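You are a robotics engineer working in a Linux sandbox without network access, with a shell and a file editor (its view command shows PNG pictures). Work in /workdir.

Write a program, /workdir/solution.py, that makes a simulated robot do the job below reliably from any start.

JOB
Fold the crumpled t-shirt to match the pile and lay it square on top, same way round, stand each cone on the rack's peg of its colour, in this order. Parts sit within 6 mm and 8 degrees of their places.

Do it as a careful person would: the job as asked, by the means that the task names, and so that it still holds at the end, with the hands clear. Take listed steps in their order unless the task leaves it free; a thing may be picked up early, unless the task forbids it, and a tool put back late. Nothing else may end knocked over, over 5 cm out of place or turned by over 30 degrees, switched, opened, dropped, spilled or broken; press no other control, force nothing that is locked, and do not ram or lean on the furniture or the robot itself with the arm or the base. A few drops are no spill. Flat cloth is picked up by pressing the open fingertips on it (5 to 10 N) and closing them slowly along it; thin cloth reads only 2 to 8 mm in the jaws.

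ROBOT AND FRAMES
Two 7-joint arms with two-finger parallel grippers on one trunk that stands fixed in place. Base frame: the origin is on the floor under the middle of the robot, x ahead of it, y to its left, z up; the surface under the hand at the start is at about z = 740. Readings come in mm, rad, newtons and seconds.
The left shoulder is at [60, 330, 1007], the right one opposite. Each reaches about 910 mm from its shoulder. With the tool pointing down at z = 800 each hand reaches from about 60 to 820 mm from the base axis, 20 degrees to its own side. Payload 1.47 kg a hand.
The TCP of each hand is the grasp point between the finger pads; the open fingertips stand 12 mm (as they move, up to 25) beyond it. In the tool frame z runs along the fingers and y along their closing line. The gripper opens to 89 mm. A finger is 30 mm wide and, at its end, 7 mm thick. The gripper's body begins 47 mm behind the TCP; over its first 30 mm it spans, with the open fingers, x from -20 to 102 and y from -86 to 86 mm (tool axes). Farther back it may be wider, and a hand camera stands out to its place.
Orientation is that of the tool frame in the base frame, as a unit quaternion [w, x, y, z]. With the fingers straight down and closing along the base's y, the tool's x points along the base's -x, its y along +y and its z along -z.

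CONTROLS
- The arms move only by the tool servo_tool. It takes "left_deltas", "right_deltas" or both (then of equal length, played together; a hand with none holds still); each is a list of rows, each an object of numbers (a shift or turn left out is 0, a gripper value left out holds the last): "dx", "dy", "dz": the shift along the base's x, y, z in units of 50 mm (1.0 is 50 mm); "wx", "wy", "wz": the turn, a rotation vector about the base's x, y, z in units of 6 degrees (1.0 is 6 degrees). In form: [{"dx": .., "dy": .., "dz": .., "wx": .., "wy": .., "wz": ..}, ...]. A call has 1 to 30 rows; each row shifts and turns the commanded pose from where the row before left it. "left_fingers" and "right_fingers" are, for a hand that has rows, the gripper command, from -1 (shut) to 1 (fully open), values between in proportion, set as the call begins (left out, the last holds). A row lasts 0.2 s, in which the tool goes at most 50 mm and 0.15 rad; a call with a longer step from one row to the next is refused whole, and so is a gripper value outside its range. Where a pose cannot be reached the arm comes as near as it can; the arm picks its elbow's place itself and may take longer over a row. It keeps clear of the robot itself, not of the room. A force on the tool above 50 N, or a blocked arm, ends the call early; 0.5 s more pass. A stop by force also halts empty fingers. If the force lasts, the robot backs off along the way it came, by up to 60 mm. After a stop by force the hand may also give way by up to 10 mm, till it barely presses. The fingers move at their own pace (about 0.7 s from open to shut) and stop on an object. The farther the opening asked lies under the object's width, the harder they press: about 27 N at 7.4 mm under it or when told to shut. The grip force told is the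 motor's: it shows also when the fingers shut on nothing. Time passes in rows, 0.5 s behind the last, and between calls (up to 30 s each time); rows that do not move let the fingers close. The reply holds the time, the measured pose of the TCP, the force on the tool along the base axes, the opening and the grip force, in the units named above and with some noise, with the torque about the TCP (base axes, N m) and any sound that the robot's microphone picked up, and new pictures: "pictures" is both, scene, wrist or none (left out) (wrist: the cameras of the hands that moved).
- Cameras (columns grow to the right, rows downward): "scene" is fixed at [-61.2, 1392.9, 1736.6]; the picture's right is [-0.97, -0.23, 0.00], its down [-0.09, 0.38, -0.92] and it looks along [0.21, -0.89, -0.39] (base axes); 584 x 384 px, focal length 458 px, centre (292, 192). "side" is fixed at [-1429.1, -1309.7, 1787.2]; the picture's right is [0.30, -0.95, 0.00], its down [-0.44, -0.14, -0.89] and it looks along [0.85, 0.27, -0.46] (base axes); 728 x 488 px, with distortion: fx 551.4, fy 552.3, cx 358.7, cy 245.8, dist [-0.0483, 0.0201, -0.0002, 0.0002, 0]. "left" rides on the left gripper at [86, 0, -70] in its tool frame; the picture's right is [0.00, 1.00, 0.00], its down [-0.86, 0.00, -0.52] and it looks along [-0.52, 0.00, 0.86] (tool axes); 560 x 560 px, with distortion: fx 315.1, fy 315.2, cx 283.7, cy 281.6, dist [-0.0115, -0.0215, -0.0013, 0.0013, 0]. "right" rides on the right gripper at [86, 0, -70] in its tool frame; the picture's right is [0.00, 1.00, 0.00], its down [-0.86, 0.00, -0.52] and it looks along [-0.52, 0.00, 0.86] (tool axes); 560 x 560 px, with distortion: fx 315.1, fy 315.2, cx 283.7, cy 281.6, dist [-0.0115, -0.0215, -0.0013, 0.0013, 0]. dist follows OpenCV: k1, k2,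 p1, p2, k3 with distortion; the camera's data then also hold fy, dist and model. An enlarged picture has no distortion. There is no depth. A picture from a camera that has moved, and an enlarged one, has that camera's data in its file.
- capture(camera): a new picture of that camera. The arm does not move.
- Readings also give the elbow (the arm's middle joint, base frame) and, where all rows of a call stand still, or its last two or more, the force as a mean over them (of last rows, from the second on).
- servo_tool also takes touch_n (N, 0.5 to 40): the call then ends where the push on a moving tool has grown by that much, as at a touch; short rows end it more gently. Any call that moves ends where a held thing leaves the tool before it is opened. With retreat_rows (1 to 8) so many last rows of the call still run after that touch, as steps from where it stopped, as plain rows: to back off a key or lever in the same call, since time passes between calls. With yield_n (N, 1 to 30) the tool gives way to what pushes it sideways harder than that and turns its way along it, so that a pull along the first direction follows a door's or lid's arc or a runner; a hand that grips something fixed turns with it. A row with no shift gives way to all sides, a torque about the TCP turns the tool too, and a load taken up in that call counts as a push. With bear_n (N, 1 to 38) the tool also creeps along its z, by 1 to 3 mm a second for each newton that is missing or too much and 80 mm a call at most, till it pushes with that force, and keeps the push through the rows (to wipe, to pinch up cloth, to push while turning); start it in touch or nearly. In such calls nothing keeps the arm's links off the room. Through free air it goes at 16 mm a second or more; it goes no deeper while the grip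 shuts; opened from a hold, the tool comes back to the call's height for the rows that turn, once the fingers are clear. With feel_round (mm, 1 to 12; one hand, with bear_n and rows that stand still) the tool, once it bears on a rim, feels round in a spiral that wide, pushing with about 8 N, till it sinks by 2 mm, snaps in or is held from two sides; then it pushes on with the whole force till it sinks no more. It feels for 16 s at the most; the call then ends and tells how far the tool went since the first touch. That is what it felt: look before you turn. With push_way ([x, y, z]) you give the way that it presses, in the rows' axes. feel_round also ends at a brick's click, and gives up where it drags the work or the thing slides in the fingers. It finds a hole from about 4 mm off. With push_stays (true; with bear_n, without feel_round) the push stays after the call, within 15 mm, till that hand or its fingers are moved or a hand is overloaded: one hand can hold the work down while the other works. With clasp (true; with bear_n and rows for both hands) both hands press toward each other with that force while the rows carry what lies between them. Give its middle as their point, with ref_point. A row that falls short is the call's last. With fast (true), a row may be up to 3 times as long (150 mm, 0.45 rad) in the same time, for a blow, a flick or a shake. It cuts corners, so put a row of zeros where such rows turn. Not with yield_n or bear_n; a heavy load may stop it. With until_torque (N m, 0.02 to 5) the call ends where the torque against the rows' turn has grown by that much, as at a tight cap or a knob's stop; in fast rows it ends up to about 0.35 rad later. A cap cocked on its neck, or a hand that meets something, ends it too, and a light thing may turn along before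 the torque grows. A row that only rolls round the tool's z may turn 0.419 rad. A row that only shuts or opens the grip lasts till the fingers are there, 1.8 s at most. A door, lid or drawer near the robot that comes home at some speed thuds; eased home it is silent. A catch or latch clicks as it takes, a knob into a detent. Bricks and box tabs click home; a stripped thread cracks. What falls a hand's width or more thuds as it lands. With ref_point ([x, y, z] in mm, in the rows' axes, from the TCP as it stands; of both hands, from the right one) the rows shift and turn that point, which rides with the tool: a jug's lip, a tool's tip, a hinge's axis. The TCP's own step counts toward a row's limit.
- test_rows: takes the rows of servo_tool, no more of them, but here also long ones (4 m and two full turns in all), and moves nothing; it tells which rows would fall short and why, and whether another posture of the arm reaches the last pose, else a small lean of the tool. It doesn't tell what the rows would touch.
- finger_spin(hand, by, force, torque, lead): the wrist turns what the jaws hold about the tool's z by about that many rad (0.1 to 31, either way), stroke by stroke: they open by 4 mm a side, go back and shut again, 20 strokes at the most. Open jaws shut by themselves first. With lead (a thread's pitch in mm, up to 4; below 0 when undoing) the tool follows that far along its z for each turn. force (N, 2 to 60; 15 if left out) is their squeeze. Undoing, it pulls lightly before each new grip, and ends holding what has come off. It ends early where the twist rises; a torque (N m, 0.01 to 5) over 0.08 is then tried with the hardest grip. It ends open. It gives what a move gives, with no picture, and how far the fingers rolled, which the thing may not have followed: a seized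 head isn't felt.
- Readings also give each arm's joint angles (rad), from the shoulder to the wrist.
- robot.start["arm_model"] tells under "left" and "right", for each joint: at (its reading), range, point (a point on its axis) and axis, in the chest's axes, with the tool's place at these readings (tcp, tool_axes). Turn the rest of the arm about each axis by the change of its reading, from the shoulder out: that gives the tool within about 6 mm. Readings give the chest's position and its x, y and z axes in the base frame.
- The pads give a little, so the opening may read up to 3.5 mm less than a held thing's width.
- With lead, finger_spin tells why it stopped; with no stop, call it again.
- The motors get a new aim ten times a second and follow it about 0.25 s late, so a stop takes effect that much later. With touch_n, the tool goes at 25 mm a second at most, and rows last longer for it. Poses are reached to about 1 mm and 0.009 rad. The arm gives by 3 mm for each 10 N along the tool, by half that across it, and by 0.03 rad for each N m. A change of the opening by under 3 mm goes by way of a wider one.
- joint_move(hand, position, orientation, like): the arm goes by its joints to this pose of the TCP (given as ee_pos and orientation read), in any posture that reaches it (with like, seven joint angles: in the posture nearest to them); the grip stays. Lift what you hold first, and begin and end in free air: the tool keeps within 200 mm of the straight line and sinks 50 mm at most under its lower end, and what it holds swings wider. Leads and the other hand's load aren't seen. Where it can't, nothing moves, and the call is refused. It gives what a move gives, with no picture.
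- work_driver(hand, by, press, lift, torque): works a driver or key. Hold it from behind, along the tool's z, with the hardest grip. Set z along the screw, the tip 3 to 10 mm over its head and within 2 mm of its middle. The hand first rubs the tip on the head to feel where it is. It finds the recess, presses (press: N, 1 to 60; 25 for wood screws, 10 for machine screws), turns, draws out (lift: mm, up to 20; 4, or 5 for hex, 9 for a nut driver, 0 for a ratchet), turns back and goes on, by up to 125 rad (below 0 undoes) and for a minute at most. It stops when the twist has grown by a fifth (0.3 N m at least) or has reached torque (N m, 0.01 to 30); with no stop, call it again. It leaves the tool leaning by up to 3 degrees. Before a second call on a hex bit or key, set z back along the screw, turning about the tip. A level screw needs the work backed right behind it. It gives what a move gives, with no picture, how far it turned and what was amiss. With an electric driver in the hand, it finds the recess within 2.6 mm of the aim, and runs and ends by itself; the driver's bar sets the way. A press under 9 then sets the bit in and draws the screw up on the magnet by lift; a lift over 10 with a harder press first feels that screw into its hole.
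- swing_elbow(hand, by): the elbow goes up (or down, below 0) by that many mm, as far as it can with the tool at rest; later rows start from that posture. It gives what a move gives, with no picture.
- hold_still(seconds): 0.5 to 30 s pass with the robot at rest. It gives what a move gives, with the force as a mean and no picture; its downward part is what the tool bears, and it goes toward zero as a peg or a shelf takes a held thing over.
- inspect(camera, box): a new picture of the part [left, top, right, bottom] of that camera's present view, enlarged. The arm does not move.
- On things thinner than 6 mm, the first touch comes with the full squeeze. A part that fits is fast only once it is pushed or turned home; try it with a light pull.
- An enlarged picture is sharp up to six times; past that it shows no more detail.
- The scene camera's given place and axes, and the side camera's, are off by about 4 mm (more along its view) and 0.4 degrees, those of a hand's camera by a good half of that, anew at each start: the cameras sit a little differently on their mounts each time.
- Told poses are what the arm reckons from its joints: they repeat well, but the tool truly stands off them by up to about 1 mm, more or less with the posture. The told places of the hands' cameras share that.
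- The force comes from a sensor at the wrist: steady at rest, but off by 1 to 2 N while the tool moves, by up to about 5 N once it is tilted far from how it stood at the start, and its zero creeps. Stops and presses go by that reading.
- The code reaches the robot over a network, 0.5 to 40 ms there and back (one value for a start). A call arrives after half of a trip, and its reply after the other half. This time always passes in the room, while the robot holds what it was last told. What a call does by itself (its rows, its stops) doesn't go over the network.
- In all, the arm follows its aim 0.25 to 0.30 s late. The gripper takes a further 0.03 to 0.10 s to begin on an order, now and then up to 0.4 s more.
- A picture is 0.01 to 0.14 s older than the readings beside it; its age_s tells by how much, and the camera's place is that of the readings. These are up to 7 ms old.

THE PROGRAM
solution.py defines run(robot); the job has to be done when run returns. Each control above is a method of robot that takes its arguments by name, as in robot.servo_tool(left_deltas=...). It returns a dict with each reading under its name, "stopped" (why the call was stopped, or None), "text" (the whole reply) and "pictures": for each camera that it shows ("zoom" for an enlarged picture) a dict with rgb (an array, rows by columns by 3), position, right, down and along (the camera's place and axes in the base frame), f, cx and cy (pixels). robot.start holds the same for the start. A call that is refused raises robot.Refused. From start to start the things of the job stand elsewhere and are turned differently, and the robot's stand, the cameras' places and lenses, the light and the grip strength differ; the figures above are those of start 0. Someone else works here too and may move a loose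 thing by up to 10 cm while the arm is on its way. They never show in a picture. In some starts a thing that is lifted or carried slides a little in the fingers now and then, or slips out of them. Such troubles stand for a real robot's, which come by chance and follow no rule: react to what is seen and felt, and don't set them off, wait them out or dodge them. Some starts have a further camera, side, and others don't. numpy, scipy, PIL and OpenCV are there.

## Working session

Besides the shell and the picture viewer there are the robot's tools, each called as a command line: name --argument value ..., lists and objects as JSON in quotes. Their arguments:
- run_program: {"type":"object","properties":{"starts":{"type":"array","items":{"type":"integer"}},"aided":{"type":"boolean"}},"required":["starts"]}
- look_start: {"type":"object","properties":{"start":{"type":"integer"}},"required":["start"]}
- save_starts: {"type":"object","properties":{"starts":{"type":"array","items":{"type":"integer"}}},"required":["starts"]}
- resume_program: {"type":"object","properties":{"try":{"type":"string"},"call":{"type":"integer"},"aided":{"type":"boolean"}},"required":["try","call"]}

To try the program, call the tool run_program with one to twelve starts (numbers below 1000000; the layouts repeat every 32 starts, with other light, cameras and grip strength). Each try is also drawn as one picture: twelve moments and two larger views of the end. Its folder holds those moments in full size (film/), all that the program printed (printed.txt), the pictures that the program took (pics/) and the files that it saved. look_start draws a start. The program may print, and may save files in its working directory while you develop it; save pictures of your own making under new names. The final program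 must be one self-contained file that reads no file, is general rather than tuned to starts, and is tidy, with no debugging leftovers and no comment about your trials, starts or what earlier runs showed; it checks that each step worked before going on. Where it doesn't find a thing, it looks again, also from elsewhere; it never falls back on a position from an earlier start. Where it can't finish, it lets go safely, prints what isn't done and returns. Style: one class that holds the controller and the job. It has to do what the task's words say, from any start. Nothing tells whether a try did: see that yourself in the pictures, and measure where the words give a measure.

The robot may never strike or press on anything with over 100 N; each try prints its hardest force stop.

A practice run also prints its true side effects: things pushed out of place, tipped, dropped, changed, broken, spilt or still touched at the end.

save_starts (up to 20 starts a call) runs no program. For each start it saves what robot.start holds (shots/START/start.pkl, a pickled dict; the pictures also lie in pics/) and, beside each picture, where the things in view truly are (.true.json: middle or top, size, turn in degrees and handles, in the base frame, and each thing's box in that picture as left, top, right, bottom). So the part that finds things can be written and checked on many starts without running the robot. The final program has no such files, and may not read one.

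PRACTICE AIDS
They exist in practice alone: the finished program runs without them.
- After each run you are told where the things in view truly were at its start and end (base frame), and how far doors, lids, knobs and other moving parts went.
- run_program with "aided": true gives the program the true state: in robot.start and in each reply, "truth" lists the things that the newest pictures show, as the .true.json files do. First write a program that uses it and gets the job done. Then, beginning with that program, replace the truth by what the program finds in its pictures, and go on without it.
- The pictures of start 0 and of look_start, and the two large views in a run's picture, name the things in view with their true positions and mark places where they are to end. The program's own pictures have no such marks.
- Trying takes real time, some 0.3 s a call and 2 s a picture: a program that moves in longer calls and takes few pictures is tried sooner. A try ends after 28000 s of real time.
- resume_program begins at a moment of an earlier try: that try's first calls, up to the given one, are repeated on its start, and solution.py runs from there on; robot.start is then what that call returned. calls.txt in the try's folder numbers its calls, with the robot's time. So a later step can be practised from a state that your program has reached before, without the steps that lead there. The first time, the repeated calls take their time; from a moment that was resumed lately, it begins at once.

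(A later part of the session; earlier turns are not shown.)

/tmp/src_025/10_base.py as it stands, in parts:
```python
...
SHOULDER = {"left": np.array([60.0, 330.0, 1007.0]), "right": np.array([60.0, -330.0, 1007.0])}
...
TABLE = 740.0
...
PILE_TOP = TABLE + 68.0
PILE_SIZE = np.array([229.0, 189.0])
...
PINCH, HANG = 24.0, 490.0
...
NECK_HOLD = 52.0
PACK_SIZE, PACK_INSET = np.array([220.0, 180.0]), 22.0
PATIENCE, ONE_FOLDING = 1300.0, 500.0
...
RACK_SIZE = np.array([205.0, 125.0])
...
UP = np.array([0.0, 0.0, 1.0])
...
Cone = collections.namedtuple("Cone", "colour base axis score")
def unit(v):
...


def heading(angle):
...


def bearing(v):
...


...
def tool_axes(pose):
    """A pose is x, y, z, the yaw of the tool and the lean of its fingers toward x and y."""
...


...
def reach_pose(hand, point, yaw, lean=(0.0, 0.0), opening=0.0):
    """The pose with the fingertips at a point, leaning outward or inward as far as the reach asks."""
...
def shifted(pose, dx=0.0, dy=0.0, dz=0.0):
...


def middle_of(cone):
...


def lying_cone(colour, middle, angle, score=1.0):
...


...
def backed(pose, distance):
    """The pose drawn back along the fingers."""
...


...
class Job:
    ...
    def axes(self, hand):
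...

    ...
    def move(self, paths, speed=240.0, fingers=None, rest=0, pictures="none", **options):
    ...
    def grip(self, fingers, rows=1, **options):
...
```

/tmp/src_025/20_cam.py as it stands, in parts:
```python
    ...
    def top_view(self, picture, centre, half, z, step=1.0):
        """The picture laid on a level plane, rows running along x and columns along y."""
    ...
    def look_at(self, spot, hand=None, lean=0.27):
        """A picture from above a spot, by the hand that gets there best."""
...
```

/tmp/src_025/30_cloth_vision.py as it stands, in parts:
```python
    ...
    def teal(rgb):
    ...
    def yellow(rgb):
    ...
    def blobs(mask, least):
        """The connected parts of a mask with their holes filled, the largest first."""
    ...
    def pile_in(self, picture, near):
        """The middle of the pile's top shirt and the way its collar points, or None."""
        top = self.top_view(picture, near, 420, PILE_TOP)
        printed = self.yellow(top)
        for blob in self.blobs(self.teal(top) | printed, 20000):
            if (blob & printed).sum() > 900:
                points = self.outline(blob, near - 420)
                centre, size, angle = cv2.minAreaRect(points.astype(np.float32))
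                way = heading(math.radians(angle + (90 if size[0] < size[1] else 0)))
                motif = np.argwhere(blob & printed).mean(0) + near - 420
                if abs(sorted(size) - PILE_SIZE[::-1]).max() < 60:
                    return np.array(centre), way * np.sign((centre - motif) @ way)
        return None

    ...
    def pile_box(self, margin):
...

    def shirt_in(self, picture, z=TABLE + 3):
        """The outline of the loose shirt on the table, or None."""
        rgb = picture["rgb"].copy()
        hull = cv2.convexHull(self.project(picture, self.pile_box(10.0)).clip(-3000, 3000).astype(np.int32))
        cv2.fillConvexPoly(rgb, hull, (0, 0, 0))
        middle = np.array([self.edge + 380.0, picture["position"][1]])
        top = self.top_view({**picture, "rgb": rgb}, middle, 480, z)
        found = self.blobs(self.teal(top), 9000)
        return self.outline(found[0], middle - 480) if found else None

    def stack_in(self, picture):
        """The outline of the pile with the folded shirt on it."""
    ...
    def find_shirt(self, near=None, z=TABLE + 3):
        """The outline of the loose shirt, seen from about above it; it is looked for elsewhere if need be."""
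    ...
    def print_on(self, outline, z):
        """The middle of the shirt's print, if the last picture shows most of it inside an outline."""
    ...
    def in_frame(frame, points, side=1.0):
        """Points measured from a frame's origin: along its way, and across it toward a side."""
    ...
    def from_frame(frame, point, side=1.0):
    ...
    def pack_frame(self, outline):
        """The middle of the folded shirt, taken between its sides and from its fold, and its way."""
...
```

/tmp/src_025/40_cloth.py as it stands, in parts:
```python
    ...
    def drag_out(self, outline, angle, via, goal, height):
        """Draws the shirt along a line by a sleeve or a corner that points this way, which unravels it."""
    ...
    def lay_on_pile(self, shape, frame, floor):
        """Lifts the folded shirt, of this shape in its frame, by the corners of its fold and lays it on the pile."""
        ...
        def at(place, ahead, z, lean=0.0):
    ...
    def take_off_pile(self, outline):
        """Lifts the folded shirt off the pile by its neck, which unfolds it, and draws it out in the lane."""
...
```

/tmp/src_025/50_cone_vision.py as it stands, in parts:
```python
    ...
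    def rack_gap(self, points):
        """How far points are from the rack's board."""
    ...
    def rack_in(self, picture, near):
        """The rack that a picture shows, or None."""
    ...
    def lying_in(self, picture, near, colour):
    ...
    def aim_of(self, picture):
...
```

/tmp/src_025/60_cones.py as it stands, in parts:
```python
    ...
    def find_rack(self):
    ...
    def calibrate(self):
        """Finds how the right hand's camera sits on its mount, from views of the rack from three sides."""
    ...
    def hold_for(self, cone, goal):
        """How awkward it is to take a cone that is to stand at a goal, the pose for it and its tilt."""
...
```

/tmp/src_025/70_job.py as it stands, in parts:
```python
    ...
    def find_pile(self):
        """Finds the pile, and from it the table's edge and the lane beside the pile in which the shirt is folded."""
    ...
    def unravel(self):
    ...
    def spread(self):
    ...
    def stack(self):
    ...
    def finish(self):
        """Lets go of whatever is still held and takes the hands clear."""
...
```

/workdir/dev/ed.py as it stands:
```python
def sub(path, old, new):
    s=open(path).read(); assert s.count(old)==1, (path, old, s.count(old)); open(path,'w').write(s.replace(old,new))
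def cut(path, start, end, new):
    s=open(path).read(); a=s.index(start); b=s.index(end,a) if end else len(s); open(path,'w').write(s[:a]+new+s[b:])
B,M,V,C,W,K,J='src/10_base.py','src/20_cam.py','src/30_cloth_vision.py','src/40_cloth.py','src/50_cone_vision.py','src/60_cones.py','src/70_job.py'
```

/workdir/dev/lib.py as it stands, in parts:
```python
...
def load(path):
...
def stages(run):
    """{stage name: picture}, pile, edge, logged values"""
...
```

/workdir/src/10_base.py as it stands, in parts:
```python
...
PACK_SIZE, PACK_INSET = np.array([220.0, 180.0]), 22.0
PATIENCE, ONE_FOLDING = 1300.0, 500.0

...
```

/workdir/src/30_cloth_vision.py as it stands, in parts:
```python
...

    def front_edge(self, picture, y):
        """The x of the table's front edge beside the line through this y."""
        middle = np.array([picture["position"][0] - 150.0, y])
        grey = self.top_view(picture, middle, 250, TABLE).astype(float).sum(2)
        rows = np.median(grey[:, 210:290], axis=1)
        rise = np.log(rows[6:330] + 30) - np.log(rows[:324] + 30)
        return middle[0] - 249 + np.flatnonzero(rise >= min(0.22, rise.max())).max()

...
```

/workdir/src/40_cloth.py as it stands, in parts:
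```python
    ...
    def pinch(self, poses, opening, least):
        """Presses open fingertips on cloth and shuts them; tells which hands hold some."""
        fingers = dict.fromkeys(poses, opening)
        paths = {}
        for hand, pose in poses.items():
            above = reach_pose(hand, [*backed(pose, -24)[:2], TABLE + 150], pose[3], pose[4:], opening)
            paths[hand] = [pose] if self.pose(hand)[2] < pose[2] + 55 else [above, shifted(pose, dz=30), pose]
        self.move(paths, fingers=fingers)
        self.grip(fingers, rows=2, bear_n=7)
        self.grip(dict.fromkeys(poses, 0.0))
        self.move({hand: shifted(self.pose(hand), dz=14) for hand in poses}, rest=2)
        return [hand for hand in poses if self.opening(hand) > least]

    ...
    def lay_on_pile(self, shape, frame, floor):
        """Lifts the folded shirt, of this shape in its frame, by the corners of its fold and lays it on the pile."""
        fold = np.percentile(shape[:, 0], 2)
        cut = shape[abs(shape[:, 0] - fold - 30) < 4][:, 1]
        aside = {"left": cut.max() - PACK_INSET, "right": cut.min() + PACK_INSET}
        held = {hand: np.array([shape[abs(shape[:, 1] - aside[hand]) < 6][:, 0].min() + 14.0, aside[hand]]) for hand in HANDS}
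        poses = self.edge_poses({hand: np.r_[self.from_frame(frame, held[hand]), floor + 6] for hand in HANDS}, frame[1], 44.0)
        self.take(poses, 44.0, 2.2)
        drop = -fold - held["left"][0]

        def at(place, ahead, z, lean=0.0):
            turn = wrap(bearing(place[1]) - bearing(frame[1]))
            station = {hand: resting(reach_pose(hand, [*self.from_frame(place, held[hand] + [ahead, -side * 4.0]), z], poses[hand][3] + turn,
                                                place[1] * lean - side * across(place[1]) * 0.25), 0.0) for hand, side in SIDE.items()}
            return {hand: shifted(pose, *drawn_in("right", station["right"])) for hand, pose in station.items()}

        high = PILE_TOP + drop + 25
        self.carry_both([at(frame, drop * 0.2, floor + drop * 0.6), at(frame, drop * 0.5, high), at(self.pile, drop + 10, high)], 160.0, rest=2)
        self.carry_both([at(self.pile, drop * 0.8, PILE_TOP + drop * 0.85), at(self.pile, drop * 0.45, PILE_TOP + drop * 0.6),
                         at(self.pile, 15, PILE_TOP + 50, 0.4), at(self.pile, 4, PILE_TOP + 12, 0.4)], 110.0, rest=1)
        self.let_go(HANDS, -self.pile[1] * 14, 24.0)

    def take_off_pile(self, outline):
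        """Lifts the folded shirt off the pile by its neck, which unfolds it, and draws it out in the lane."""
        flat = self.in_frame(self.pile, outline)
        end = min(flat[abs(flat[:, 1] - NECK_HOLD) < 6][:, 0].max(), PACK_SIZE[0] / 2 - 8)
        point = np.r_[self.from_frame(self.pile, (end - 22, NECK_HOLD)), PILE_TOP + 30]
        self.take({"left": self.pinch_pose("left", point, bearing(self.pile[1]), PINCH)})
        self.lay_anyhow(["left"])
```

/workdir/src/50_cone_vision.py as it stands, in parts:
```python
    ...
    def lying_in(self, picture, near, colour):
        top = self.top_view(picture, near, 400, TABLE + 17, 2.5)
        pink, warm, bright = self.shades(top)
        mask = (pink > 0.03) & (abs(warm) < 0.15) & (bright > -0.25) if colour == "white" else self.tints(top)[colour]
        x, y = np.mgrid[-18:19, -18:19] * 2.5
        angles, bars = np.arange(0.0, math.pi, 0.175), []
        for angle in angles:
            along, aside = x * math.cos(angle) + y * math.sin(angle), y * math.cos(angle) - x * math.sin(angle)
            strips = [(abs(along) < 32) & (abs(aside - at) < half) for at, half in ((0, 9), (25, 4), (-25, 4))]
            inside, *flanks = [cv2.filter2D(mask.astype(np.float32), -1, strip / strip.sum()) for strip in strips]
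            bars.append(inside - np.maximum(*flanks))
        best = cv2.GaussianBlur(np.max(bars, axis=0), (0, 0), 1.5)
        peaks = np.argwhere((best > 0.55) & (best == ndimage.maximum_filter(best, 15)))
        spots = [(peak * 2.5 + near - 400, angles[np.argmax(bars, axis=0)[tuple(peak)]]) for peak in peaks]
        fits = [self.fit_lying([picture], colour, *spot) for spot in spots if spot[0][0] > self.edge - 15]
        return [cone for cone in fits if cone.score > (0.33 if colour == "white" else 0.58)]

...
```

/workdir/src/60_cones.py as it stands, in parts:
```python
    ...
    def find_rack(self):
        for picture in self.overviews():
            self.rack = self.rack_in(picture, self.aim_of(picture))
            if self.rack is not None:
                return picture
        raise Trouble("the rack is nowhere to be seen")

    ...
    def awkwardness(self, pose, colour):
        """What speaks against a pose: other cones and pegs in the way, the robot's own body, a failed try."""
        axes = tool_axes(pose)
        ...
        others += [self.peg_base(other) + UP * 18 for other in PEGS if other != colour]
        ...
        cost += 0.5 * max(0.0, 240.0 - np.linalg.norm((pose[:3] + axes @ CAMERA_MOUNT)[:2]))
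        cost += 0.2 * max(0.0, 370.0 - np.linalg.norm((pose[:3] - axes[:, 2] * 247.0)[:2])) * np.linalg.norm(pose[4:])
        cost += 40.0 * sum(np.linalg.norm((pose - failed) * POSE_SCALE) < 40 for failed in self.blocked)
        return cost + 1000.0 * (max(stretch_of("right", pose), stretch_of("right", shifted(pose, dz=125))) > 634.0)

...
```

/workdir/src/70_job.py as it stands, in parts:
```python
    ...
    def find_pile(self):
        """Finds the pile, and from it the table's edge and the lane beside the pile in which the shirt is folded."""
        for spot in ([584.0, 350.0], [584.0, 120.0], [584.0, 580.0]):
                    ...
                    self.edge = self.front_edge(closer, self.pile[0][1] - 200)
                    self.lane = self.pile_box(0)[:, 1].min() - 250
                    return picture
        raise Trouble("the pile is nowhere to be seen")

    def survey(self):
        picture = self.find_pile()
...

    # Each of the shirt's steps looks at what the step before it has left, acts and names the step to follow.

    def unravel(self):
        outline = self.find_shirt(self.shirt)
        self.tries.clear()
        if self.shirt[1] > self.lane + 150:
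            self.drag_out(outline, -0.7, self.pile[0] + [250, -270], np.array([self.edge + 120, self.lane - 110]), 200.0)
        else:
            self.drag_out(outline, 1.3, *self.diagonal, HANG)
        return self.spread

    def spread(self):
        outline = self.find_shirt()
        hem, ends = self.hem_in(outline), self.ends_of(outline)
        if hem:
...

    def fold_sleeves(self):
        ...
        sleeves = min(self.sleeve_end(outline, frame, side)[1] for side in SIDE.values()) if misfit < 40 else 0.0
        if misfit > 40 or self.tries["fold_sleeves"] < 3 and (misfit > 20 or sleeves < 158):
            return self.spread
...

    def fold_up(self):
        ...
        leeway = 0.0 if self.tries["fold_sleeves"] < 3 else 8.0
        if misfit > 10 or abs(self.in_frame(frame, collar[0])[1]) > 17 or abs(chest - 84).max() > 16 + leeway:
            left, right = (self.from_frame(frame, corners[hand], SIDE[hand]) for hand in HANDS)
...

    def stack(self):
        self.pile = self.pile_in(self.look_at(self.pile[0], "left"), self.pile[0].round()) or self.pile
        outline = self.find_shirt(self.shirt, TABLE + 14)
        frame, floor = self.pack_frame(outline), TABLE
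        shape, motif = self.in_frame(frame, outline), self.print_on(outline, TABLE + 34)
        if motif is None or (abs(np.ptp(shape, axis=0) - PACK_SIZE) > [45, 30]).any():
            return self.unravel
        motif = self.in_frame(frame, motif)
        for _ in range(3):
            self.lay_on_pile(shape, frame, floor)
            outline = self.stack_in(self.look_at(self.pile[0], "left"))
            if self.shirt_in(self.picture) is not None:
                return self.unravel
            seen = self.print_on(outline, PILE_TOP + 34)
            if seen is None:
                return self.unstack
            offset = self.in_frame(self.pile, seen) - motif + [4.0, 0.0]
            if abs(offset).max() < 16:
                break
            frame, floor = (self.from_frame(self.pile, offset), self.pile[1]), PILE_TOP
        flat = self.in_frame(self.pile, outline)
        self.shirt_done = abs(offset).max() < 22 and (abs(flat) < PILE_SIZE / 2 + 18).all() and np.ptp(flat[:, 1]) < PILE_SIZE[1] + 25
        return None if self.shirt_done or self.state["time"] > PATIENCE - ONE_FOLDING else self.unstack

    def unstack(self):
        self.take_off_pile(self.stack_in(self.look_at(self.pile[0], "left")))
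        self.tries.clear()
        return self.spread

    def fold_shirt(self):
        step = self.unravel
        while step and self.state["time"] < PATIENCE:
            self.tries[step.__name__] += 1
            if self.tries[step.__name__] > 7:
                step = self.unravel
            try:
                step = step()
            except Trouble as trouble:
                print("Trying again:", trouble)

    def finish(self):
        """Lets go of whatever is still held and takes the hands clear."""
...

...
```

```bash
cd /workdir; ls dev; ls runs/025_start161; head -c 1500 runs/025_start161/calls.txt
```

```text
ed.py
g.sh
grid.py
layouts.py
lib.py
m_left0.jpg
m_left1.jpg
m_right0.jpg
m_right1.jpg
m_scene0.jpg
m_scene1.jpg
mock.py
mont.py
off.py
pinches.py
sheet.py
space.py
t_neck.py
tc.py
tc2.py
th.py
tl.py
tv.py
tw.py
v.jpg
v1.jpg
calls.txt
film
film.png
log.txt
pics
printed.txt
s01_unravel.png
s02_spread.png
s03_spread.png
s04_fold_sleeves.png
s05_fold_up.png
s06_fold_up.png
s07_stack.png
s08_pile.png
s09_pile.png
s10_pile.png
s11_pile.png
s12_pile.png
s13_pile.png
s14_pile.png
s15_pile.png
solution.py
z_side.png
1 2.6 s servo_tool
2 2.6 s capture
3 4.7 s servo_tool
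4 4.8 s capture
5 7.1 s servo_tool
6 7.2 s capture
7 9.2 s servo_tool
8 9.2 s capture
9 10.8 s servo_tool
10 10.8 s capture
11 12.4 s servo_tool
12 12.4 s capture
13 15.6 s servo_tool
14 15.6 s capture
15 17.5 s servo_tool
16 17.5 s capture
17 19.4 s servo_tool
18 19.4 s capture
19 23.0 s servo_tool
20 23.0 s capture
21 24.1 s servo_tool
22 27.3 s servo_tool
23 28.4 s servo_tool
24 30.0 s servo_tool
25 30.9 s servo_tool
26 32.1 s servo_tool
27 35.3 s servo_tool
28 37.3 s servo_tool
29 40.4 s servo_tool
30 41.1 s servo_tool
31 42.5 s servo_tool
32 44.1 s servo_tool
33 45.5 s servo_tool
34 45.5 s capture
35 47.1 s servo_tool
36 47.1 s capture
37 50.4 s servo_tool
38 50.5 s capture
39 51.7 s servo_tool
40 55.7 s servo_tool
41 56.9 s servo_tool
42 58.4 s servo_tool
43 59.4 s servo_tool
44 60.5 s servo_tool
45 62.9 s servo_tool
46 64.9 s servo_tool
47 68.0 s servo_tool
48 68.8 s servo_tool
49 70.2 s servo_tool
50 72.0 s servo_tool
51 73.5 s servo_tool
52 73.6 s capture
53 77.3 s servo_tool
54 77.3 s capture
55 78.7 s servo_tool
56 82.9 s servo_tool
57 84.1 s servo_tool
58 85.6 s servo_tool
59 86.6 s servo_tool
60 87.7 s servo_tool
61 92.3 s servo_tool
62 93.5 s servo_tool
63 96.6 s servo_tool
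64 97.4 s servo_tool
65 98.7 s servo_tool
66 100.7 s servo_tool
67 101.5 s servo_tool
68 103.8 s servo_tool
69 103.8 s capture
70 106.7 s servo_tool
71 106.7 s capture
72 107.8 s servo_tool
73 110.9 s servo_tool
74 112.1 s servo_tool
75 11
```

```bash
cd /workdir && cat > /tmp/fix26.py <<'EOF'
exec(open('dev/ed.py').read())
sub(B,"PATIENCE, ONE_FOLDING = 1300.0, 500.0","PATIENCE, ONE_FOLDING = 1800.0, 550.0")
# pinch
cut(C,'''        paths = {}
        for hand, pose in poses.items():
            above =''','''        self.grip(dict.fromkeys(poses, 0.0))''','''        by_pile = any(self.pile_gap(pose[:2]) < 50 for pose in poses.values())
        paths = {}
        for hand, pose in poses.items():
            above = reach_pose(hand, [*backed(pose, -24)[:2], TABLE + 150], pose[3], pose[4:], opening)
            low = [shifted(pose, dz=PILE_TOP + 65 - pose[2])] if by_pile else [shifted(pose, dz=30), pose]
            paths[hand] = low[-1:] if self.pose(hand)[2] < pose[2] + 55 else [above, *low]
        self.move(paths, fingers=fingers)
        if by_pile:
            self.move(poses, 25.0, touch_n=5)
        self.grip(fingers, rows=4 if by_pile else 2, bear_n=7)
''')
sub(C,"(end - 22, NECK_HOLD)), PILE_TOP + 30]","(end - 22, NECK_HOLD)), PILE_TOP + 6]")
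sub(C,"at(self.pile, 15, PILE_TOP + 50, 0.4), at(self.pile, 4, PILE_TOP + 12, 0.4)]","at(self.pile, 20, PILE_TOP + 50, 0.4), at(self.pile, 9, PILE_TOP + 12, 0.4)]")
sub(V,'''    def shirt_in(self''','''    def pile_gap(self, point):
        """How far a point is from the pile."""
        return np.linalg.norm(np.maximum(abs(self.in_frame(self.pile, point)) - PILE_SIZE / 2, 0.0))

    def shirt_in(self''')
sub(V,'''        for blob in self.blobs(self.teal(top) | printed, 20000):
''','''        for blob in sorted(self.blobs(self.teal(top) | printed, 20000), key=lambda blob: np.linalg.norm(np.argwhere(blob).mean(0) - 420))[:1]:
''')
EOF
python3 /tmp/fix26.py; sed -n '/def pile_in/,/return None/p' src/30_cloth_vision.py; cat dev/mock.py | head -80
```

```text
    def pile_in(self, picture, near):
        """The middle of the pile's top shirt and the way its collar points, or None."""
        top = self.top_view(picture, near, 420, PILE_TOP)
        printed = self.yellow(top)
        for blob in sorted(self.blobs(self.teal(top) | printed, 20000), key=lambda blob: np.linalg.norm(np.argwhere(blob).mean(0) - 420))[:1]:
            if (blob & printed).sum() > 900:
                points = self.outline(blob, near - 420)
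                centre, size, angle = cv2.minAreaRect(points.astype(np.float32))
                way = heading(math.radians(angle + (90 if size[0] < size[1] else 0)))
                motif = np.argwhere(blob & printed).mean(0) + near - 420
                if abs(sorted(size) - PILE_SIZE[::-1]).max() < 60:
                    return np.array(centre), way * np.sign((centre - motif) @ way)
        return None
"""kinematic mock: python3 dev/mock.py RUN n1 n2 ... (captures of the hands return these recorded pictures in turn)"""
import sys,os,pickle,json,glob,math,numpy as np,cv2
from scipy.spatial.transform import Rotation as Rot
run=os.path.abspath(sys.argv[1]); seq=sys.argv[2:]
def load(name):
    path=f'{run}/pics/{name}'; d=json.load(open(path+'.json')); d['rgb']=cv2.imread(path+'.png')[...,::-1].copy()
    for k in ('position','right','down','along'): d[k]=np.array(d[k],float)
    return d
class Robot:
    class Refused(Exception): pass
    def __init__(s):
        n=int(run.split('start')[-1])%32
        s.start=pickle.load(open(f'/workdir/shots/{n}/start.pkl','rb'))
        s.start['truth']=sum([json.load(open(f))['things'] for f in glob.glob(f'/workdir/shots/{n}/pics/*.true.json')],[])
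        s.st={k:v for k,v in s.start.items()}; s.yaw={h:sd*(s.st[h+'_joint angles'][6]+math.pi)+math.atan2(s.st[h+'_ee_pos'][1]-sd*330,s.st[h+'_ee_pos'][0]-60) for h,sd in(('left',1),('right',-1))}; s.yaw={h:round(v/2/math.pi)*2*math.pi for h,v in s.yaw.items()}; s.t=0
    def reply(s,pics={}):
        r=dict(s.st); r.update(stopped=None,text='',pictures=pics,time=s.t); return r
    def servo_tool(s,pictures='none',fast=False,**a):
        for h,side in (('left',1),('right',-1)):
            rows=a.get(h+'_deltas')
            if not rows: continue
            assert len(rows)<=30
            p=np.array(s.st[h+'_ee_pos'],float); w,x,y,z=s.st[h+'_orientation']; R=Rot.from_quat([x,y,z,w])
            for r in rows:
                d=np.array([r.get(k,0) for k in('dx','dy','dz')])*50; v=np.radians(np.array([r.get(k,0) for k in('wx','wy','wz')])*6)
                assert np.linalg.norm(d)<=50.01*(3 if fast else 1) and np.linalg.norm(v)<=0.1501*(3 if fast else 1),r
                p+=d; R=Rot.from_rotvec(v)*R; s.yaw[h]+=v[2]
            s.t+=0.2*len(rows)
            x,y,z,w=R.as_quat(); s.st[h+'_ee_pos']=p.tolist(); s.st[h+'_orientation']=[w,x,y,z]
            az=math.atan2(p[1]-side*330,p[0]-60); s.st[h+'_joint angles']=[0,0,0,0,0,0,side*(s.yaw[h]-az)-math.pi]
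            if abs(s.st[h+'_joint angles'][6])>3.1: print('YAW LIMIT',h,p,s.yaw[h])
            if h+'_fingers' in a: s.st[h+'_gripper_width']=max(2.5,(a[h+'_fingers']+1)*44.5)
        pics={}
        if pictures=='wrist': pics={h:load('001_'+h) for h in('left','right')}
        return s.reply(pics)
    def capture(s,camera):
        if camera in('scene','side'): return s.reply({camera:load('000_scene')})
        n=seq.pop(0) if len(seq)>1 else seq[0]
        return s.reply({camera:load(n+'_left' if os.path.exists(f'{run}/pics/{n}_left.json') else n+'_right')})
    def joint_move(s,hand,position,orientation,like=None):
        s.st[hand+'_ee_pos']=position; s.st[hand+'_orientation']=orientation; return s.reply()
    def __getattr__(s,n): return lambda **a: s.reply()
os.makedirs('/tmp/mock',exist_ok=True); os.chdir('/tmp/mock')
g={}; exec(compile(open('/workdir/solution.py').read(),'/workdir/solution.py','exec'),g)
if os.environ.get('PRE'): exec(os.environ['PRE'],g)
g['run'](Robot())
```

```bash
cd /workdir && cat > /tmp/fix26b.py <<'EOF'
exec(open('dev/ed.py').read())
cut(V,"    def pile_in(self","    def front_edge",'''    def pile_in(self, picture, near):
        """The middle of the pile's top shirt and the way its collar points, or None."""
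        top = self.top_view(picture, near, 420, PILE_TOP)
        printed = self.yellow(top)
        blob = min(self.blobs(self.teal(top) | printed, 20000), key=lambda blob: np.linalg.norm(np.argwhere(blob).mean(0) - 420), default=None)
        if blob is None or (blob & printed).sum() < 900:
            return None
        centre, size, angle = cv2.minAreaRect(self.outline(blob, near - 420).astype(np.float32))
        way = heading(math.radians(angle + (90 if size[0] < size[1] else 0)))
        motif = np.argwhere(blob & printed).mean(0) + near - 420
        return (np.array(centre), way * np.sign((centre - motif) @ way)) if abs(sorted(size) - PILE_SIZE[::-1]).max() < 40 else None

''')
cut(J,"    def survey(self):","    # Each of the shirt's steps",'''    def plan_lanes(self):
        """Lays out, between the pile and the rack, the lines along which the shirt is drawn and spread."""
        board = [self.from_frame((self.rack[:2], heading(self.rack[2] / 100)), RACK_SIZE / 2 * corner)
                 for corner in itertools.product((-1, 1), repeat=2)]
        rack_end = max(corner[1] for corner in board)
        self.lane = self.pile_box(0)[:, 1].min() - 250
        self.wide_lane = float(np.clip(rack_end + 270, self.lane + 30, self.lane + 85))
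        self.far_lane = max(self.lane, rack_end + 200)
        self.diagonal = np.array([[self.edge + 400, self.far_lane + 150], [self.edge + 85, self.lane - 150]])

    def check_pile(self):
        """Looks at the pile again, in case it has been moved."""
        self.pile = self.pile_in(self.look_at(self.pile[0], "left"), self.pile[0].round()) or self.pile
        self.plan_lanes()

    def survey(self):
        picture = self.find_pile()
        heap = self.shirt_in(picture)
        self.shirt = self.pile[0] + [300.0, 0.0] if heap is None else heap.mean(0)
        self.find_rack()
        for _ in range(2):
            if self.calibrate():
                break
            self.find_rack()
        self.plan_lanes()

''')
sub(J,'''        """Finds the pile, and from it the table's edge and the lane beside the pile in which the shirt is folded."""''','''        """Finds the pile and the table's edge, and gives the first picture that showed the pile."""''')
sub(J,'''                    self.lane = self.pile_box(0)[:, 1].min() - 250
                    return picture''','''                    return picture''')
cut(J,"    def unravel(self):","    def spread(self)",'''    def unravel(self):
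        self.check_pile()
        outline = self.find_shirt(self.shirt)
        self.tries.clear()
        with contextlib.suppress(Trouble):
            if self.shirt[1] > self.lane + 150:
                self.drag_out(outline, -0.7, self.pile[0] + [250, -270], np.array([self.edge + 120, self.lane - 110]), 200.0)
            else:
                self.drag_out(outline, 1.3, *self.diagonal, HANG)
        return self.spread

''')
sub(J,"(misfit > 20 or sleeves < 158)","(misfit > 15.5 or sleeves < 158)")
sub(J,"or abs(chest - 84).max() > 16 + leeway:","or abs(chest - 84).max() > 16 + leeway or chest.mean() > 88.5 + leeway:")
cut(J,"    def stack(self):","    def finish(self)",'''    def stack(self):
        self.check_pile()
        try:
            outline = self.find_shirt(self.shirt, TABLE + 14)
        except Trouble:
            return self.unstack
        frame, floor = self.pack_frame(outline), TABLE
        shape, motif = self.in_frame(frame, outline), self.print_on(outline, TABLE + 34)
        last = self.state["time"] > PATIENCE - ONE_FOLDING
        if motif is None or (abs(np.ptp(shape, axis=0) - PACK_SIZE) > [45, 30]).any() or np.ptp(shape[:, 1]) > PACK_SIZE[1] + 16 and not last:
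            return self.unravel
        motif = self.in_frame(frame, motif)
        for _ in range(3):
            self.lay_on_pile(shape, frame, floor)
            outline = self.stack_in(self.look_at(self.pile[0], "left"))
            if self.shirt_in(self.picture) is not None:
                return self.unravel
            seen = self.print_on(outline, PILE_TOP + 34)
            if seen is None:
                return self.unstack
            offset = self.in_frame(self.pile, seen) - motif + [4.0, 0.0]
            if abs(offset).max() < 16:
                break
            frame, floor = (self.from_frame(self.pile, offset), self.pile[1]), PILE_TOP
        flat = self.in_frame(self.pile, outline)
        self.shirt_done = abs(offset).max() < 22 and (abs(flat) < PILE_SIZE / 2 + 18).all() and np.ptp(flat[:, 1]) < PILE_SIZE[1] + 22
        return None if self.shirt_done or last else self.unstack

    def unstack(self):
        self.take_off_pile(self.stack_in(self.look_at(self.pile[0], "left")))
        self.check_pile()
        self.tries.clear()
        return self.spread

    def fold_shirt(self):
        step, setbacks = self.unravel, 0
        while step and setbacks < 10 and self.state["time"] < PATIENCE:
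            self.tries[step.__name__] += 1
            if self.tries[step.__name__] > 7:
                step = self.unravel
            try:
                step, setbacks = step(), 0
            except Trouble as trouble:
                print("Trying again:", trouble)
                setbacks += 1

''')
# cones
sub(K,'''        cost += 0.2 * max(0.0, 370.0 - np.linalg.norm((pose[:3] - axes[:, 2] * 247.0)[:2])) * np.linalg.norm(pose[4:])
''','''        wrist = (pose[:3] - axes[:, 2] * 247.0)[:2]
        cost += 0.2 * max(0.0, 370.0 - np.linalg.norm(wrist)) * np.linalg.norm(pose[4:])
''')
sub(K,'''        return cost + 1000.0 * (max(''','''        cramped = 190.0 - np.linalg.norm(wrist - SHOULDER["right"][:2])
        cost += (1000.0 + cramped) * (cramped > 0)
        return cost + 1000.0 * (max(''')
sub(W,"for spot in spots if spot[0][0] > self.edge - 15]","for spot in spots if spot[0][0] > self.edge - 15 and (colour != \"white\" or self.rack_gap(spot[0]) > 0)]")
sub(W,'(0.33 if colour','(0.22 if colour')
EOF
python3 /tmp/fix26b.py; python3 - <<'EOF'
import pickle
d=pickle.load(open('/tmp/lay.pkl','rb'))
print(type(d)); k=list(d)[1] if isinstance(d,dict) else 1; print(d[k])
EOF
sed -n 1,60p dev/tw.py
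```

```text
<class 'dict'>
{42: {'name': 'batch thread cone', 'centre': [236.0, -291.0, 786.0], 'size': [42.0, 42.0, 85.0], 'yaw': 62.0, 'tilt': 11, 'foot_top_z': [739.0, 833.0]}, 41: {'name': 'batch thread cone', 'centre': [270.0, -145.0, 782.0], 'size': [41.0, 41.0, 85.0], 'yaw': -52.0, 'tilt': 0, 'foot_top_z': [740.0, 825.0]}, 39: {'name': 'batch thread cone', 'centre': [311.0, -154.0, 756.0], 'size': [39.0, 39.0, 85.0], 'yaw': 4.0, 'tilt': 94, 'foot_top_z': [726.0, 786.0], 'box': [-20, 35, 12, 76]}, 38: {'name': 'batch thread cone', 'centre': [364.0, -531.0, 782.0], 'size': [38.0, 38.0, 85.0], 'yaw': 146.0, 'tilt': 0, 'foot_top_z': [740.0, 825.0]}, 36: {'name': 'batch thread cone', 'centre': [279.0, -499.0, 755.0], 'size': [36.0, 36.0, 85.0], 'yaw': 179.0, 'tilt': 94, 'foot_top_z': [731.0, 779.0]}}
exec(open('/workdir/dev/tv.py').read().split("if __name__")[0])
ims=[]
for name,p,T in data():
    if name not in ('9.1r','9.1c','9.20r','9.20c','9.26r','9.18r','9.31r','11.1','9.13r'): continue
    r,g,b=np.moveaxis(np.log(cv2.GaussianBlur(p['rgb'].astype(np.float32),(0,0),1.2)+8),-1,0)
    m=r+b-2*g; w=r-b
    med=np.median(m[(g>4.3)])
    im=np.dstack([np.clip((m-med)*1200,0,255)*(g>4.3)*(abs(w-np.median(w))<0.15)]*3).astype(np.uint8)
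    ims+=[p['rgb'],im]
show(ims[:16],4,400)
```

```bash
cd /workdir && cat > /tmp/t6.py <<'EOF'
exec(open('dev/lib.py').read())
lay=pickle.load(open('/tmp/lay.pkl','rb'))
import sys
for run in sorted(glob.glob('runs/025_*')+glob.glob('runs/024_*'))[int(sys.argv[1])::2]:
    n=int(run.split('start')[1])%32
    try: j,out,info=stages(run)
    except Exception as e: print(run,'skip'); continue
    w=lay[n].get(36)
    files=sorted(f[:-5] for f in glob.glob(run+'/pics/*_right.json') if not os.path.basename(f).startswith('000'))
    p=load(files[0]); j.rack=j.rack_in(p,j.aim_of(p))
    if j.rack is None: print(run,'no rack'); continue
    res=[]
    for f in files[:1]+files[4:24]:
        p=load(f); near=j.aim_of(p)
        for c in j.lying_in(p,near,'white'):
            d=np.linalg.norm(middle_of(c)[:2]-w['centre'][:2]) if w else -1
            res.append('%s:%.2f%s'%(os.path.basename(f)[:3],c.score,'' if d<15 and w['tilt']>60 else '@%d,%d'%tuple(middle_of(c)[:2])))
    print(run[5:],n,w and (w['centre'][:2],w['tilt']),' '.join(res),flush=True)
EOF
(python3 /tmp/t6.py 0 > /tmp/t6a.txt 2>&1 &  python3 /tmp/t6.py 1 > /tmp/t6b.txt 2>&1; wait); cat /tmp/t6a.txt /tmp/t6b.txt | cut -c1-330
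```

```text
024_start128 0 ([306.0, -356.0], 0) 021:0.43@267,-430 043:0.31@290,-430
024_start130 2 ([493.0, -349.0], 0) 021:0.33@500,-373 045:0.50@231,-297
024_start134 6 ([479.0, -527.0], 0) 
runs/024_start146 skip
024_start148 20 ([309.0, -368.0], 94) 007:0.59 017:0.58 019:0.58 023:0.51@293,-372 025:0.51 025:0.43@628,-661 045:0.52 048:0.45 066:0.58 068:0.52 071:0.37 071:0.39@675,-638
024_start151 23 ([477.0, -367.0], 0) 021:0.42@462,-413
025_start160 0 ([306.0, -356.0], 0) 021:0.42@271,-428 043:0.33@306,-450 217:0.28@243,-503 282:0.41@296,-384
025_start162 2 ([493.0, -349.0], 0) 021:0.29@496,-360
025_start170 10 ([282.0, -358.0], 0) 022:0.35@278,-409 045:0.38@254,-411 048:0.38@233,-405 246:0.37@276,-370 268:0.49@189,-399
025_start178 18 ([529.0, -389.0], 0) 023:0.26@537,-401 023:0.41@580,-516 044:0.25@528,-403 087:0.26@528,-403 259:0.37@510,-284 267:0.33@520,-407 299:0.26@292,-443 299:0.24@542,-391
025_start180 20 ([309.0, -368.0], 94) 007:0.56 016:0.57 018:0.56 022:0.51 025:0.49 025:0.42@636,-672 047:0.49 049:0.46 067:0.55 070:0.43 072:0.43
025_start187 27 ([350.0, -297.0], 0) 021:0.37@329,-346 023:0.37@272,22 023:0.29@311,-324 042:0.40@292,-358 253:0.39@353,-320 275:0.41@247,-311
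runs/024_start129 skip
024_start132 4 ([430.0, -732.0], 0) 023:0.27@241,-406
024_start138 10 ([282.0, -358.0], 0) 021:0.41@256,-415 023:0.37@231,-395 044:0.38@274,-419
024_start147 19 ([303.0, -299.0], 0) 
024_start149 21 ([308.0, -51.0], 0) 043:0.38@489,-294
runs/024_start157 skip
025_start161 1 ([279.0, -499.0], 94) 007:0.39 016:0.40 019:0.40 021:0.37 042:0.39 044:0.39 046:0.37 067:0.58@259,-568 106:0.40 250:0.44 253:0.47@262,-499 261:0.50 272:0.59 274:0.35 282:0.50 293:0.47
025_start164 4 ([430.0, -732.0], 0) 023:0.27@238,-390 228:0.44@424,-1272 252:0.26@244,-814 252:0.30@278,-743
025_start175 15 ([616.0, -736.0], 0) 007:0.26@614,-736 016:0.25@614,-738 060:0.26@613,-737 083:0.25@614,-738 223:0.29@620,-748 245:0.30@295,-765 245:0.27@295,-555
025_start179 19 ([303.0, -299.0], 0) 046:0.36@303,-315 212:0.28@375,-619 234:0.32@362,-635 236:0.33@356,-628
025_start181 21 ([308.0, -51.0], 0) 043:0.35@486,-301
025_start189 29 ([618.0, -759.0], 0) 007:0.23@619,-762 016:0.23@616,-754 018:0.32@627,-783 021:0.24@621,-759 026:0.42@342,-301 063:0.23@620,-759 066:0.30@618,-781 086:0.23@617,-756
```

```bash
cd /workdir && cat > /tmp/t7.py <<'EOF'
exec(open('dev/lib.py').read())
lay=pickle.load(open('/tmp/lay.pkl','rb'))
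st=pickle.load(open('shots/1/start.pkl','rb'))
am=st['arm_model']['right']
js=am['joints'] if isinstance(am,dict) and 'joints' in am else am
print({k:(v if k!='joints' else [(j['at'],j['range']) for j in v]) for k,v in am.items()})
for n in sorted(lay):
    for k,c in lay[n].items():
        d=np.linalg.norm(np.array(c['centre'][:2])-[60,-330])
        if d<245: print(n,k,c['centre'],c['tilt'],c['yaw'],round(d))
print([ (k,v) for k,v in st.items() if 'chest' in k])
EOF
python3 /tmp/t7.py; grep -n "red" runs/025_start161/log.txt | head; 
```

```text
{'at': [1.62106, -0.80146, -1.01247, 2.1663, -0.65781, 1.49557, -2.30261], 'range': [[-3.05433, 3.05433], [-2.02458, 2.05949], [-3.05433, 3.05433], [-0.05236, 3.15905], [-3.05433, 3.05433], [-1.65806, 3.10669], [-3.05433, 3.05433]], 'point': [[60.0, -330.0, 0.0], [60.0, -330.0, 0.0], [70.6, -540.2, 203.8], [114.1, -518.7, 223.8], [380.4, -292.6, 259.2], [380.4, -292.6, 259.2], [431.2, -236.0, 162.2]], 'axis': [[0.0, 0.0, 1.0], [-0.9987, -0.0502, 0.0], [0.0361, -0.7175, 0.6956], [-0.5587, 0.5626, 0.6093], [0.6657, 0.7424, -0.0752], [-0.7446, 0.6676, -0.0003], [0.0002, -0.0003, -1.0]], 'slides': [False, False, False, False, False, False, False], 'tcp': [431.2, -236.1, 12.4], 'tool_axes': [[-1.0, -0.0008, -0.0002], [-0.0008, 1.0, -0.0003], [0.0002, -0.0003, -1.0]]}
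1 42 [236.0, -291.0, 786.0] 11 62.0 180
2 41 [270.0, -353.0, 782.0] 0 -171.0 211
7 36 [260.0, -322.0, 782.0] 0 127.0 200
10 36 [282.0, -358.0, 788.0] 0 56.0 224
11 39 [264.0, -227.0, 788.0] 0 -23.0 229
12 42 [261.0, -397.0, 782.0] 0 -94.0 212
18 38 [302.0, -315.0, 782.0] 0 -67.0 242
19 41 [219.0, -429.0, 782.0] 0 -178.0 187
19 36 [303.0, -299.0, 782.0] 0 91.0 245
25 41 [282.0, -257.0, 782.0] 0 -129.0 234
27 38 [274.0, -309.0, 782.0] 0 -34.0 215
28 41 [262.0, -357.0, 782.0] 0 -76.0 204
[('chest position', [-0.1, 0.0, 1007.0]), ('chest axes', [[1.0, 0.0004, 0.0], [-0.0004, 1.0, 0.0], [0.0, 0.0, 1.0]])]
279:== TROUBLE something is in the fingers' way at the red cone
319:== TROUBLE something is in the fingers' way at the red cone
339:== TROUBLE something is in the fingers' way at the red cone
391:== TROUBLE something is in the fingers' way at the red cone
399:== cones {'red'} [('batch thread cone', [236.0, -291.0, 786.0]), ('batch thread cone', [573.0, -299.0, 798.0]), ('batch thread cone', [520.0, -349.0, 798.0]), ('batch thread cone', [556.0, -229.0, 798.0]), ('batch thread cone', [503.0, -279.0, 798.0])] {'red': array([ 624.4818841 , -250.01934783]), 'yellow': array([ 571.71804806, -299.00891412]), 'green': array([ 518.95421201, -347.99848042]), 'blue': array([ 554.55368493, -227.61294338]), 'white': array([ 501.78984888, -276.60250968])}
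```

```bash
cd /workdir && cat > dev/ik.py <<'EOF'
st=pickle.load(open('/workdir/shots/1/start.pkl','rb')); am=st['arm_model']['right']
AT,RG,PT,AX=[np.array(am[k],float) for k in('at','range','point','axis')]
def fk(q):
    R=np.eye(3); t=np.zeros(3)
    for k in range(7):
        r=Rotation.from_rotvec(unit(AX[k])*(q[k]-AT[k])).as_matrix()
        t=t+R@(PT[k]-r@PT[k]); R=R@r
    return R@np.array(am['tcp'])+t+[0,0,1007], R@np.array(am['tool_axes']).T
def ik(pose,j3=None,margin=0.03):
    A=tool_axes(pose); az=bearing(pose[:2]-SHOULDER['right'][:2])
    q0=np.clip([az,0,0,1.9,0,1.4,-(pose[3]-az)-math.pi],RG[:,0]+0.1,RG[:,1]-0.1)
    def res(q):
        p,R=fk(q); return np.r_[p-pose[:3],200*Rotation.from_matrix(R@A.T).as_rotvec(),(0.5 if j3 is None else 100)*(q[2]-(j3 or 0))]
    s=optimize.least_squares(res,q0,bounds=(RG[:,0]+margin,RG[:,1]-margin))
    return np.linalg.norm(s.fun[:6]),s.x
EOF
cat > /tmp/t8.py <<'EOF'
exec(open('dev/lib.py').read()); exec(open('dev/ik.py').read())
lay=pickle.load(open('/tmp/lay.pkl','rb'))
col={42:'red',41:'yellow',39:'green',38:'blue',36:'white'}
np.set_printoptions(precision=2,suppress=True,linewidth=200)
for n,c0 in ((1,'red'),(19,'yellow'),(7,'white'),(28,'yellow'),(1,'green'),(1,'white')):
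    j=Job.__new__(Job); j.blocked=[]; j.rack=np.array([560.,-290,0]); j.cones={}
    for k,c in lay[n].items():
        if c['tilt']>60: j.cones[col[k]]=lying_cone(col[k],c['centre'][:2],math.radians(c['yaw']))
        else: j.cones[col[k]]=Cone(col[k],np.array([*c['centre'][:2],742.]),UP,1)
    for a in (np.arange(0,6.2,math.pi/4) if (n,c0)==(1,'red') else [None]):
        c=j.cones[c0]
        if a is not None: c=c._replace(axis=unit([*heading(a)*0.2,1]))
        cost,pose,tilt=j.hold_for(c,np.array([600.,-250,755]))
        e,q=ik(pose); e2,q2=ik(shifted(pose,dz=100))
        print(n,c0,a and round(a,2),'cost %.0f tilt %.2f'%(cost,tilt),pose,'err %.1f %.1f'%(e,e2),q,q2[[1,3]])
EOF
python3 /tmp/t8.py; sed -n 266,280p runs/025_start161/log.txt | cut -c1-250
```

```text
1 red 0.0 cost 0 tilt 0.00 [ 248.16 -291.    802.8    -3.14   -0.2    -0.  ] err 0.0 0.0 [ 0.17 -0.53  0.    3.03  0.05  0.84  0.14] [-0.8   2.85]
1 red 0.79 cost 0 tilt 0.00 [ 244.6  -282.4   802.8    -3.15   -0.14   -0.14] err 0.0 0.0 [ 0.33 -0.56 -0.    3.05 -0.12  0.84  0.43] [-0.84  2.87]
1 red 1.57 cost 2 tilt 0.00 [ 236.   -278.84  802.8    -3.14   -0.     -0.2 ] err 0.0 0.0 [ 0.76 -0.76 -0.44  3.13 -0.61  0.92  0.87] [-1.01  2.96]
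1 red 2.36 cost 5 tilt 0.24 [ 231.75 -285.32  802.9    -0.59   -0.06   -0.01] err 0.0 0.0 [-0.36 -1.05  0.92  3.13  0.88  1.11 -2.88] [-1.07  2.98]
1 red 3.14 cost 5 tilt 0.36 [ 230.32 -295.25  802.04   -0.58   -0.1     0.2 ] err 2.6 0.0 [-0.36 -0.8   0.5   3.13  0.67  0.99 -3.02] [-1.05  2.97]
1 red 3.93 cost 5 tilt 0.24 [ 231.79 -302.38  802.1    -0.57   -0.06    0.27] err 9.3 0.0 [-0.25 -0.71  0.19  3.13  0.49  0.91 -3.02] [-1.08  2.99]
1 red 4.71 cost 4 tilt 0.12 [ 236.61 -305.62  802.07   -1.33   -0.03    0.31] err 0.0 0.0 [-0.76 -0.94  0.78  3.13  1.    1.2  -2.66] [-1.07  3.  ]
1 red 5.5 cost 0 tilt 0.00 [ 244.6  -299.6   802.8    -3.13   -0.14    0.14] err 0.0 0.0 [ 0.03 -0.63  0.    3.1   0.2   0.83 -0.12] [-0.91  2.91]
19 yellow None cost 2 tilt 0.12 [ 217.69 -431.28  803.77   -2.09    0.06    0.1 ] err 0.0 0.0 [-1.27 -1.    0.86  3.13  0.95  1.1  -2.36] [-1.08  2.99]
7 white None cost 0 tilt 0.00 [ 260.   -322.    804.     -3.14    0.     -0.  ] err 0.0 0.0 [-0.42 -0.85  0.72  3.13  0.71  0.86 -0.41] [-1.02  2.97]
28 yellow None cost 0 tilt 0.00 [ 262.   -357.    804.     -3.14    0.     -0.  ] err 0.0 0.0 [-0.52 -0.78  0.6   3.13  0.59  0.79 -0.51] [-1.    2.96]
1 green None cost 1 tilt 1.19 [ 316.97 -153.58  771.16   -3.07   -0.46   -0.03] err 0.0 0.0 [ 0.49  0.19 -0.    2.44  0.22  0.95  0.25] [-0.05  2.37]
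1 white None cost 2 tilt 1.19 [ 273.01 -498.9   769.66   -6.3     0.46   -0.01] err 0.0 0.0 [-0.63 -0.22 -0.    3.    1.66  0.26  0.91] [-0.86  3.12]
#243 se12 t443 | R 573,-299,846 y-180 l-0,0 w34.7 F0,-0,-0 J2.1,-1.5,-1.4  
#244 se4 t444 | R 572,-298,828 y-180 l-0,0 w34.7 F0,-0,-0 J2.1,-1.5,-1.5  
#245 se17 t446 | R 572,-298,818 y-180 l-0,0 w34.7 F-0,-0,0 J2.1,-1.5,-1.5 STOP stopped in row 7 (right hand): the force on the tool changed by as much as was asked; the  
#246 se1 t447 | R 573,-298,819 y-180 l-0,0 w34.7 F-0,-0,-0 J2.1,-1.5,-1.5  
#247 se3 t448 | R 572,-298,819 y-180 l-0,0 w49.6 F0,-0,0 J2.1,-1.5,-1.5  
#248 se5 t450 | R 573,-298,949 y-180 l-0,0 w49.6 F0,-0,-0 J2.1,-1.3,-1.3  
#249 se5 t451 | R 248,-241,944 y-112 l0,-0 w88.8 F-0,-0,0 J1.8,-1.7,-0.8  
#250 ca0 t451  
#251 se11 t454 | R 232,-290,905 y-180 l11,0 w57.7 F-0,0,-0 J1.2,-1.9,-0.6  
#252 ca0 t454  
#253 se2 t456 | R 220,-291,875 y-180 l11,-0 w57.7 F0,-0,-0 J1.1,-2.0,-0.7  ['right SHORT: row 2 (row 2: joint 2, 4 at its end (1 is at the shoulder); short by 11.0 mm and 0.0 ra']
#254 se15 t457 | R 222,-291,873 y-180 l11,-0 w57.7 F0,-0,0 J1.2,-2.0,-0.8  ['right SHORT: row 2 (row 2: joint 2, 4 at its end (1 is at the shoulder); short by 6.0 mm and 0.0 rad']
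#255 se3 t458 | R 222,-290,972 y-180 l11,-0 w57.7 F0,-0,0 J1.4,-1.7,-0.4  
== TROUBLE something is in the fingers' way at the red cone
#256 se5 t459 | R 384,-479,944 y-111 l-0,-0 w88.8 F0,-0,0 J1.4,-1.7,-1.0  
```

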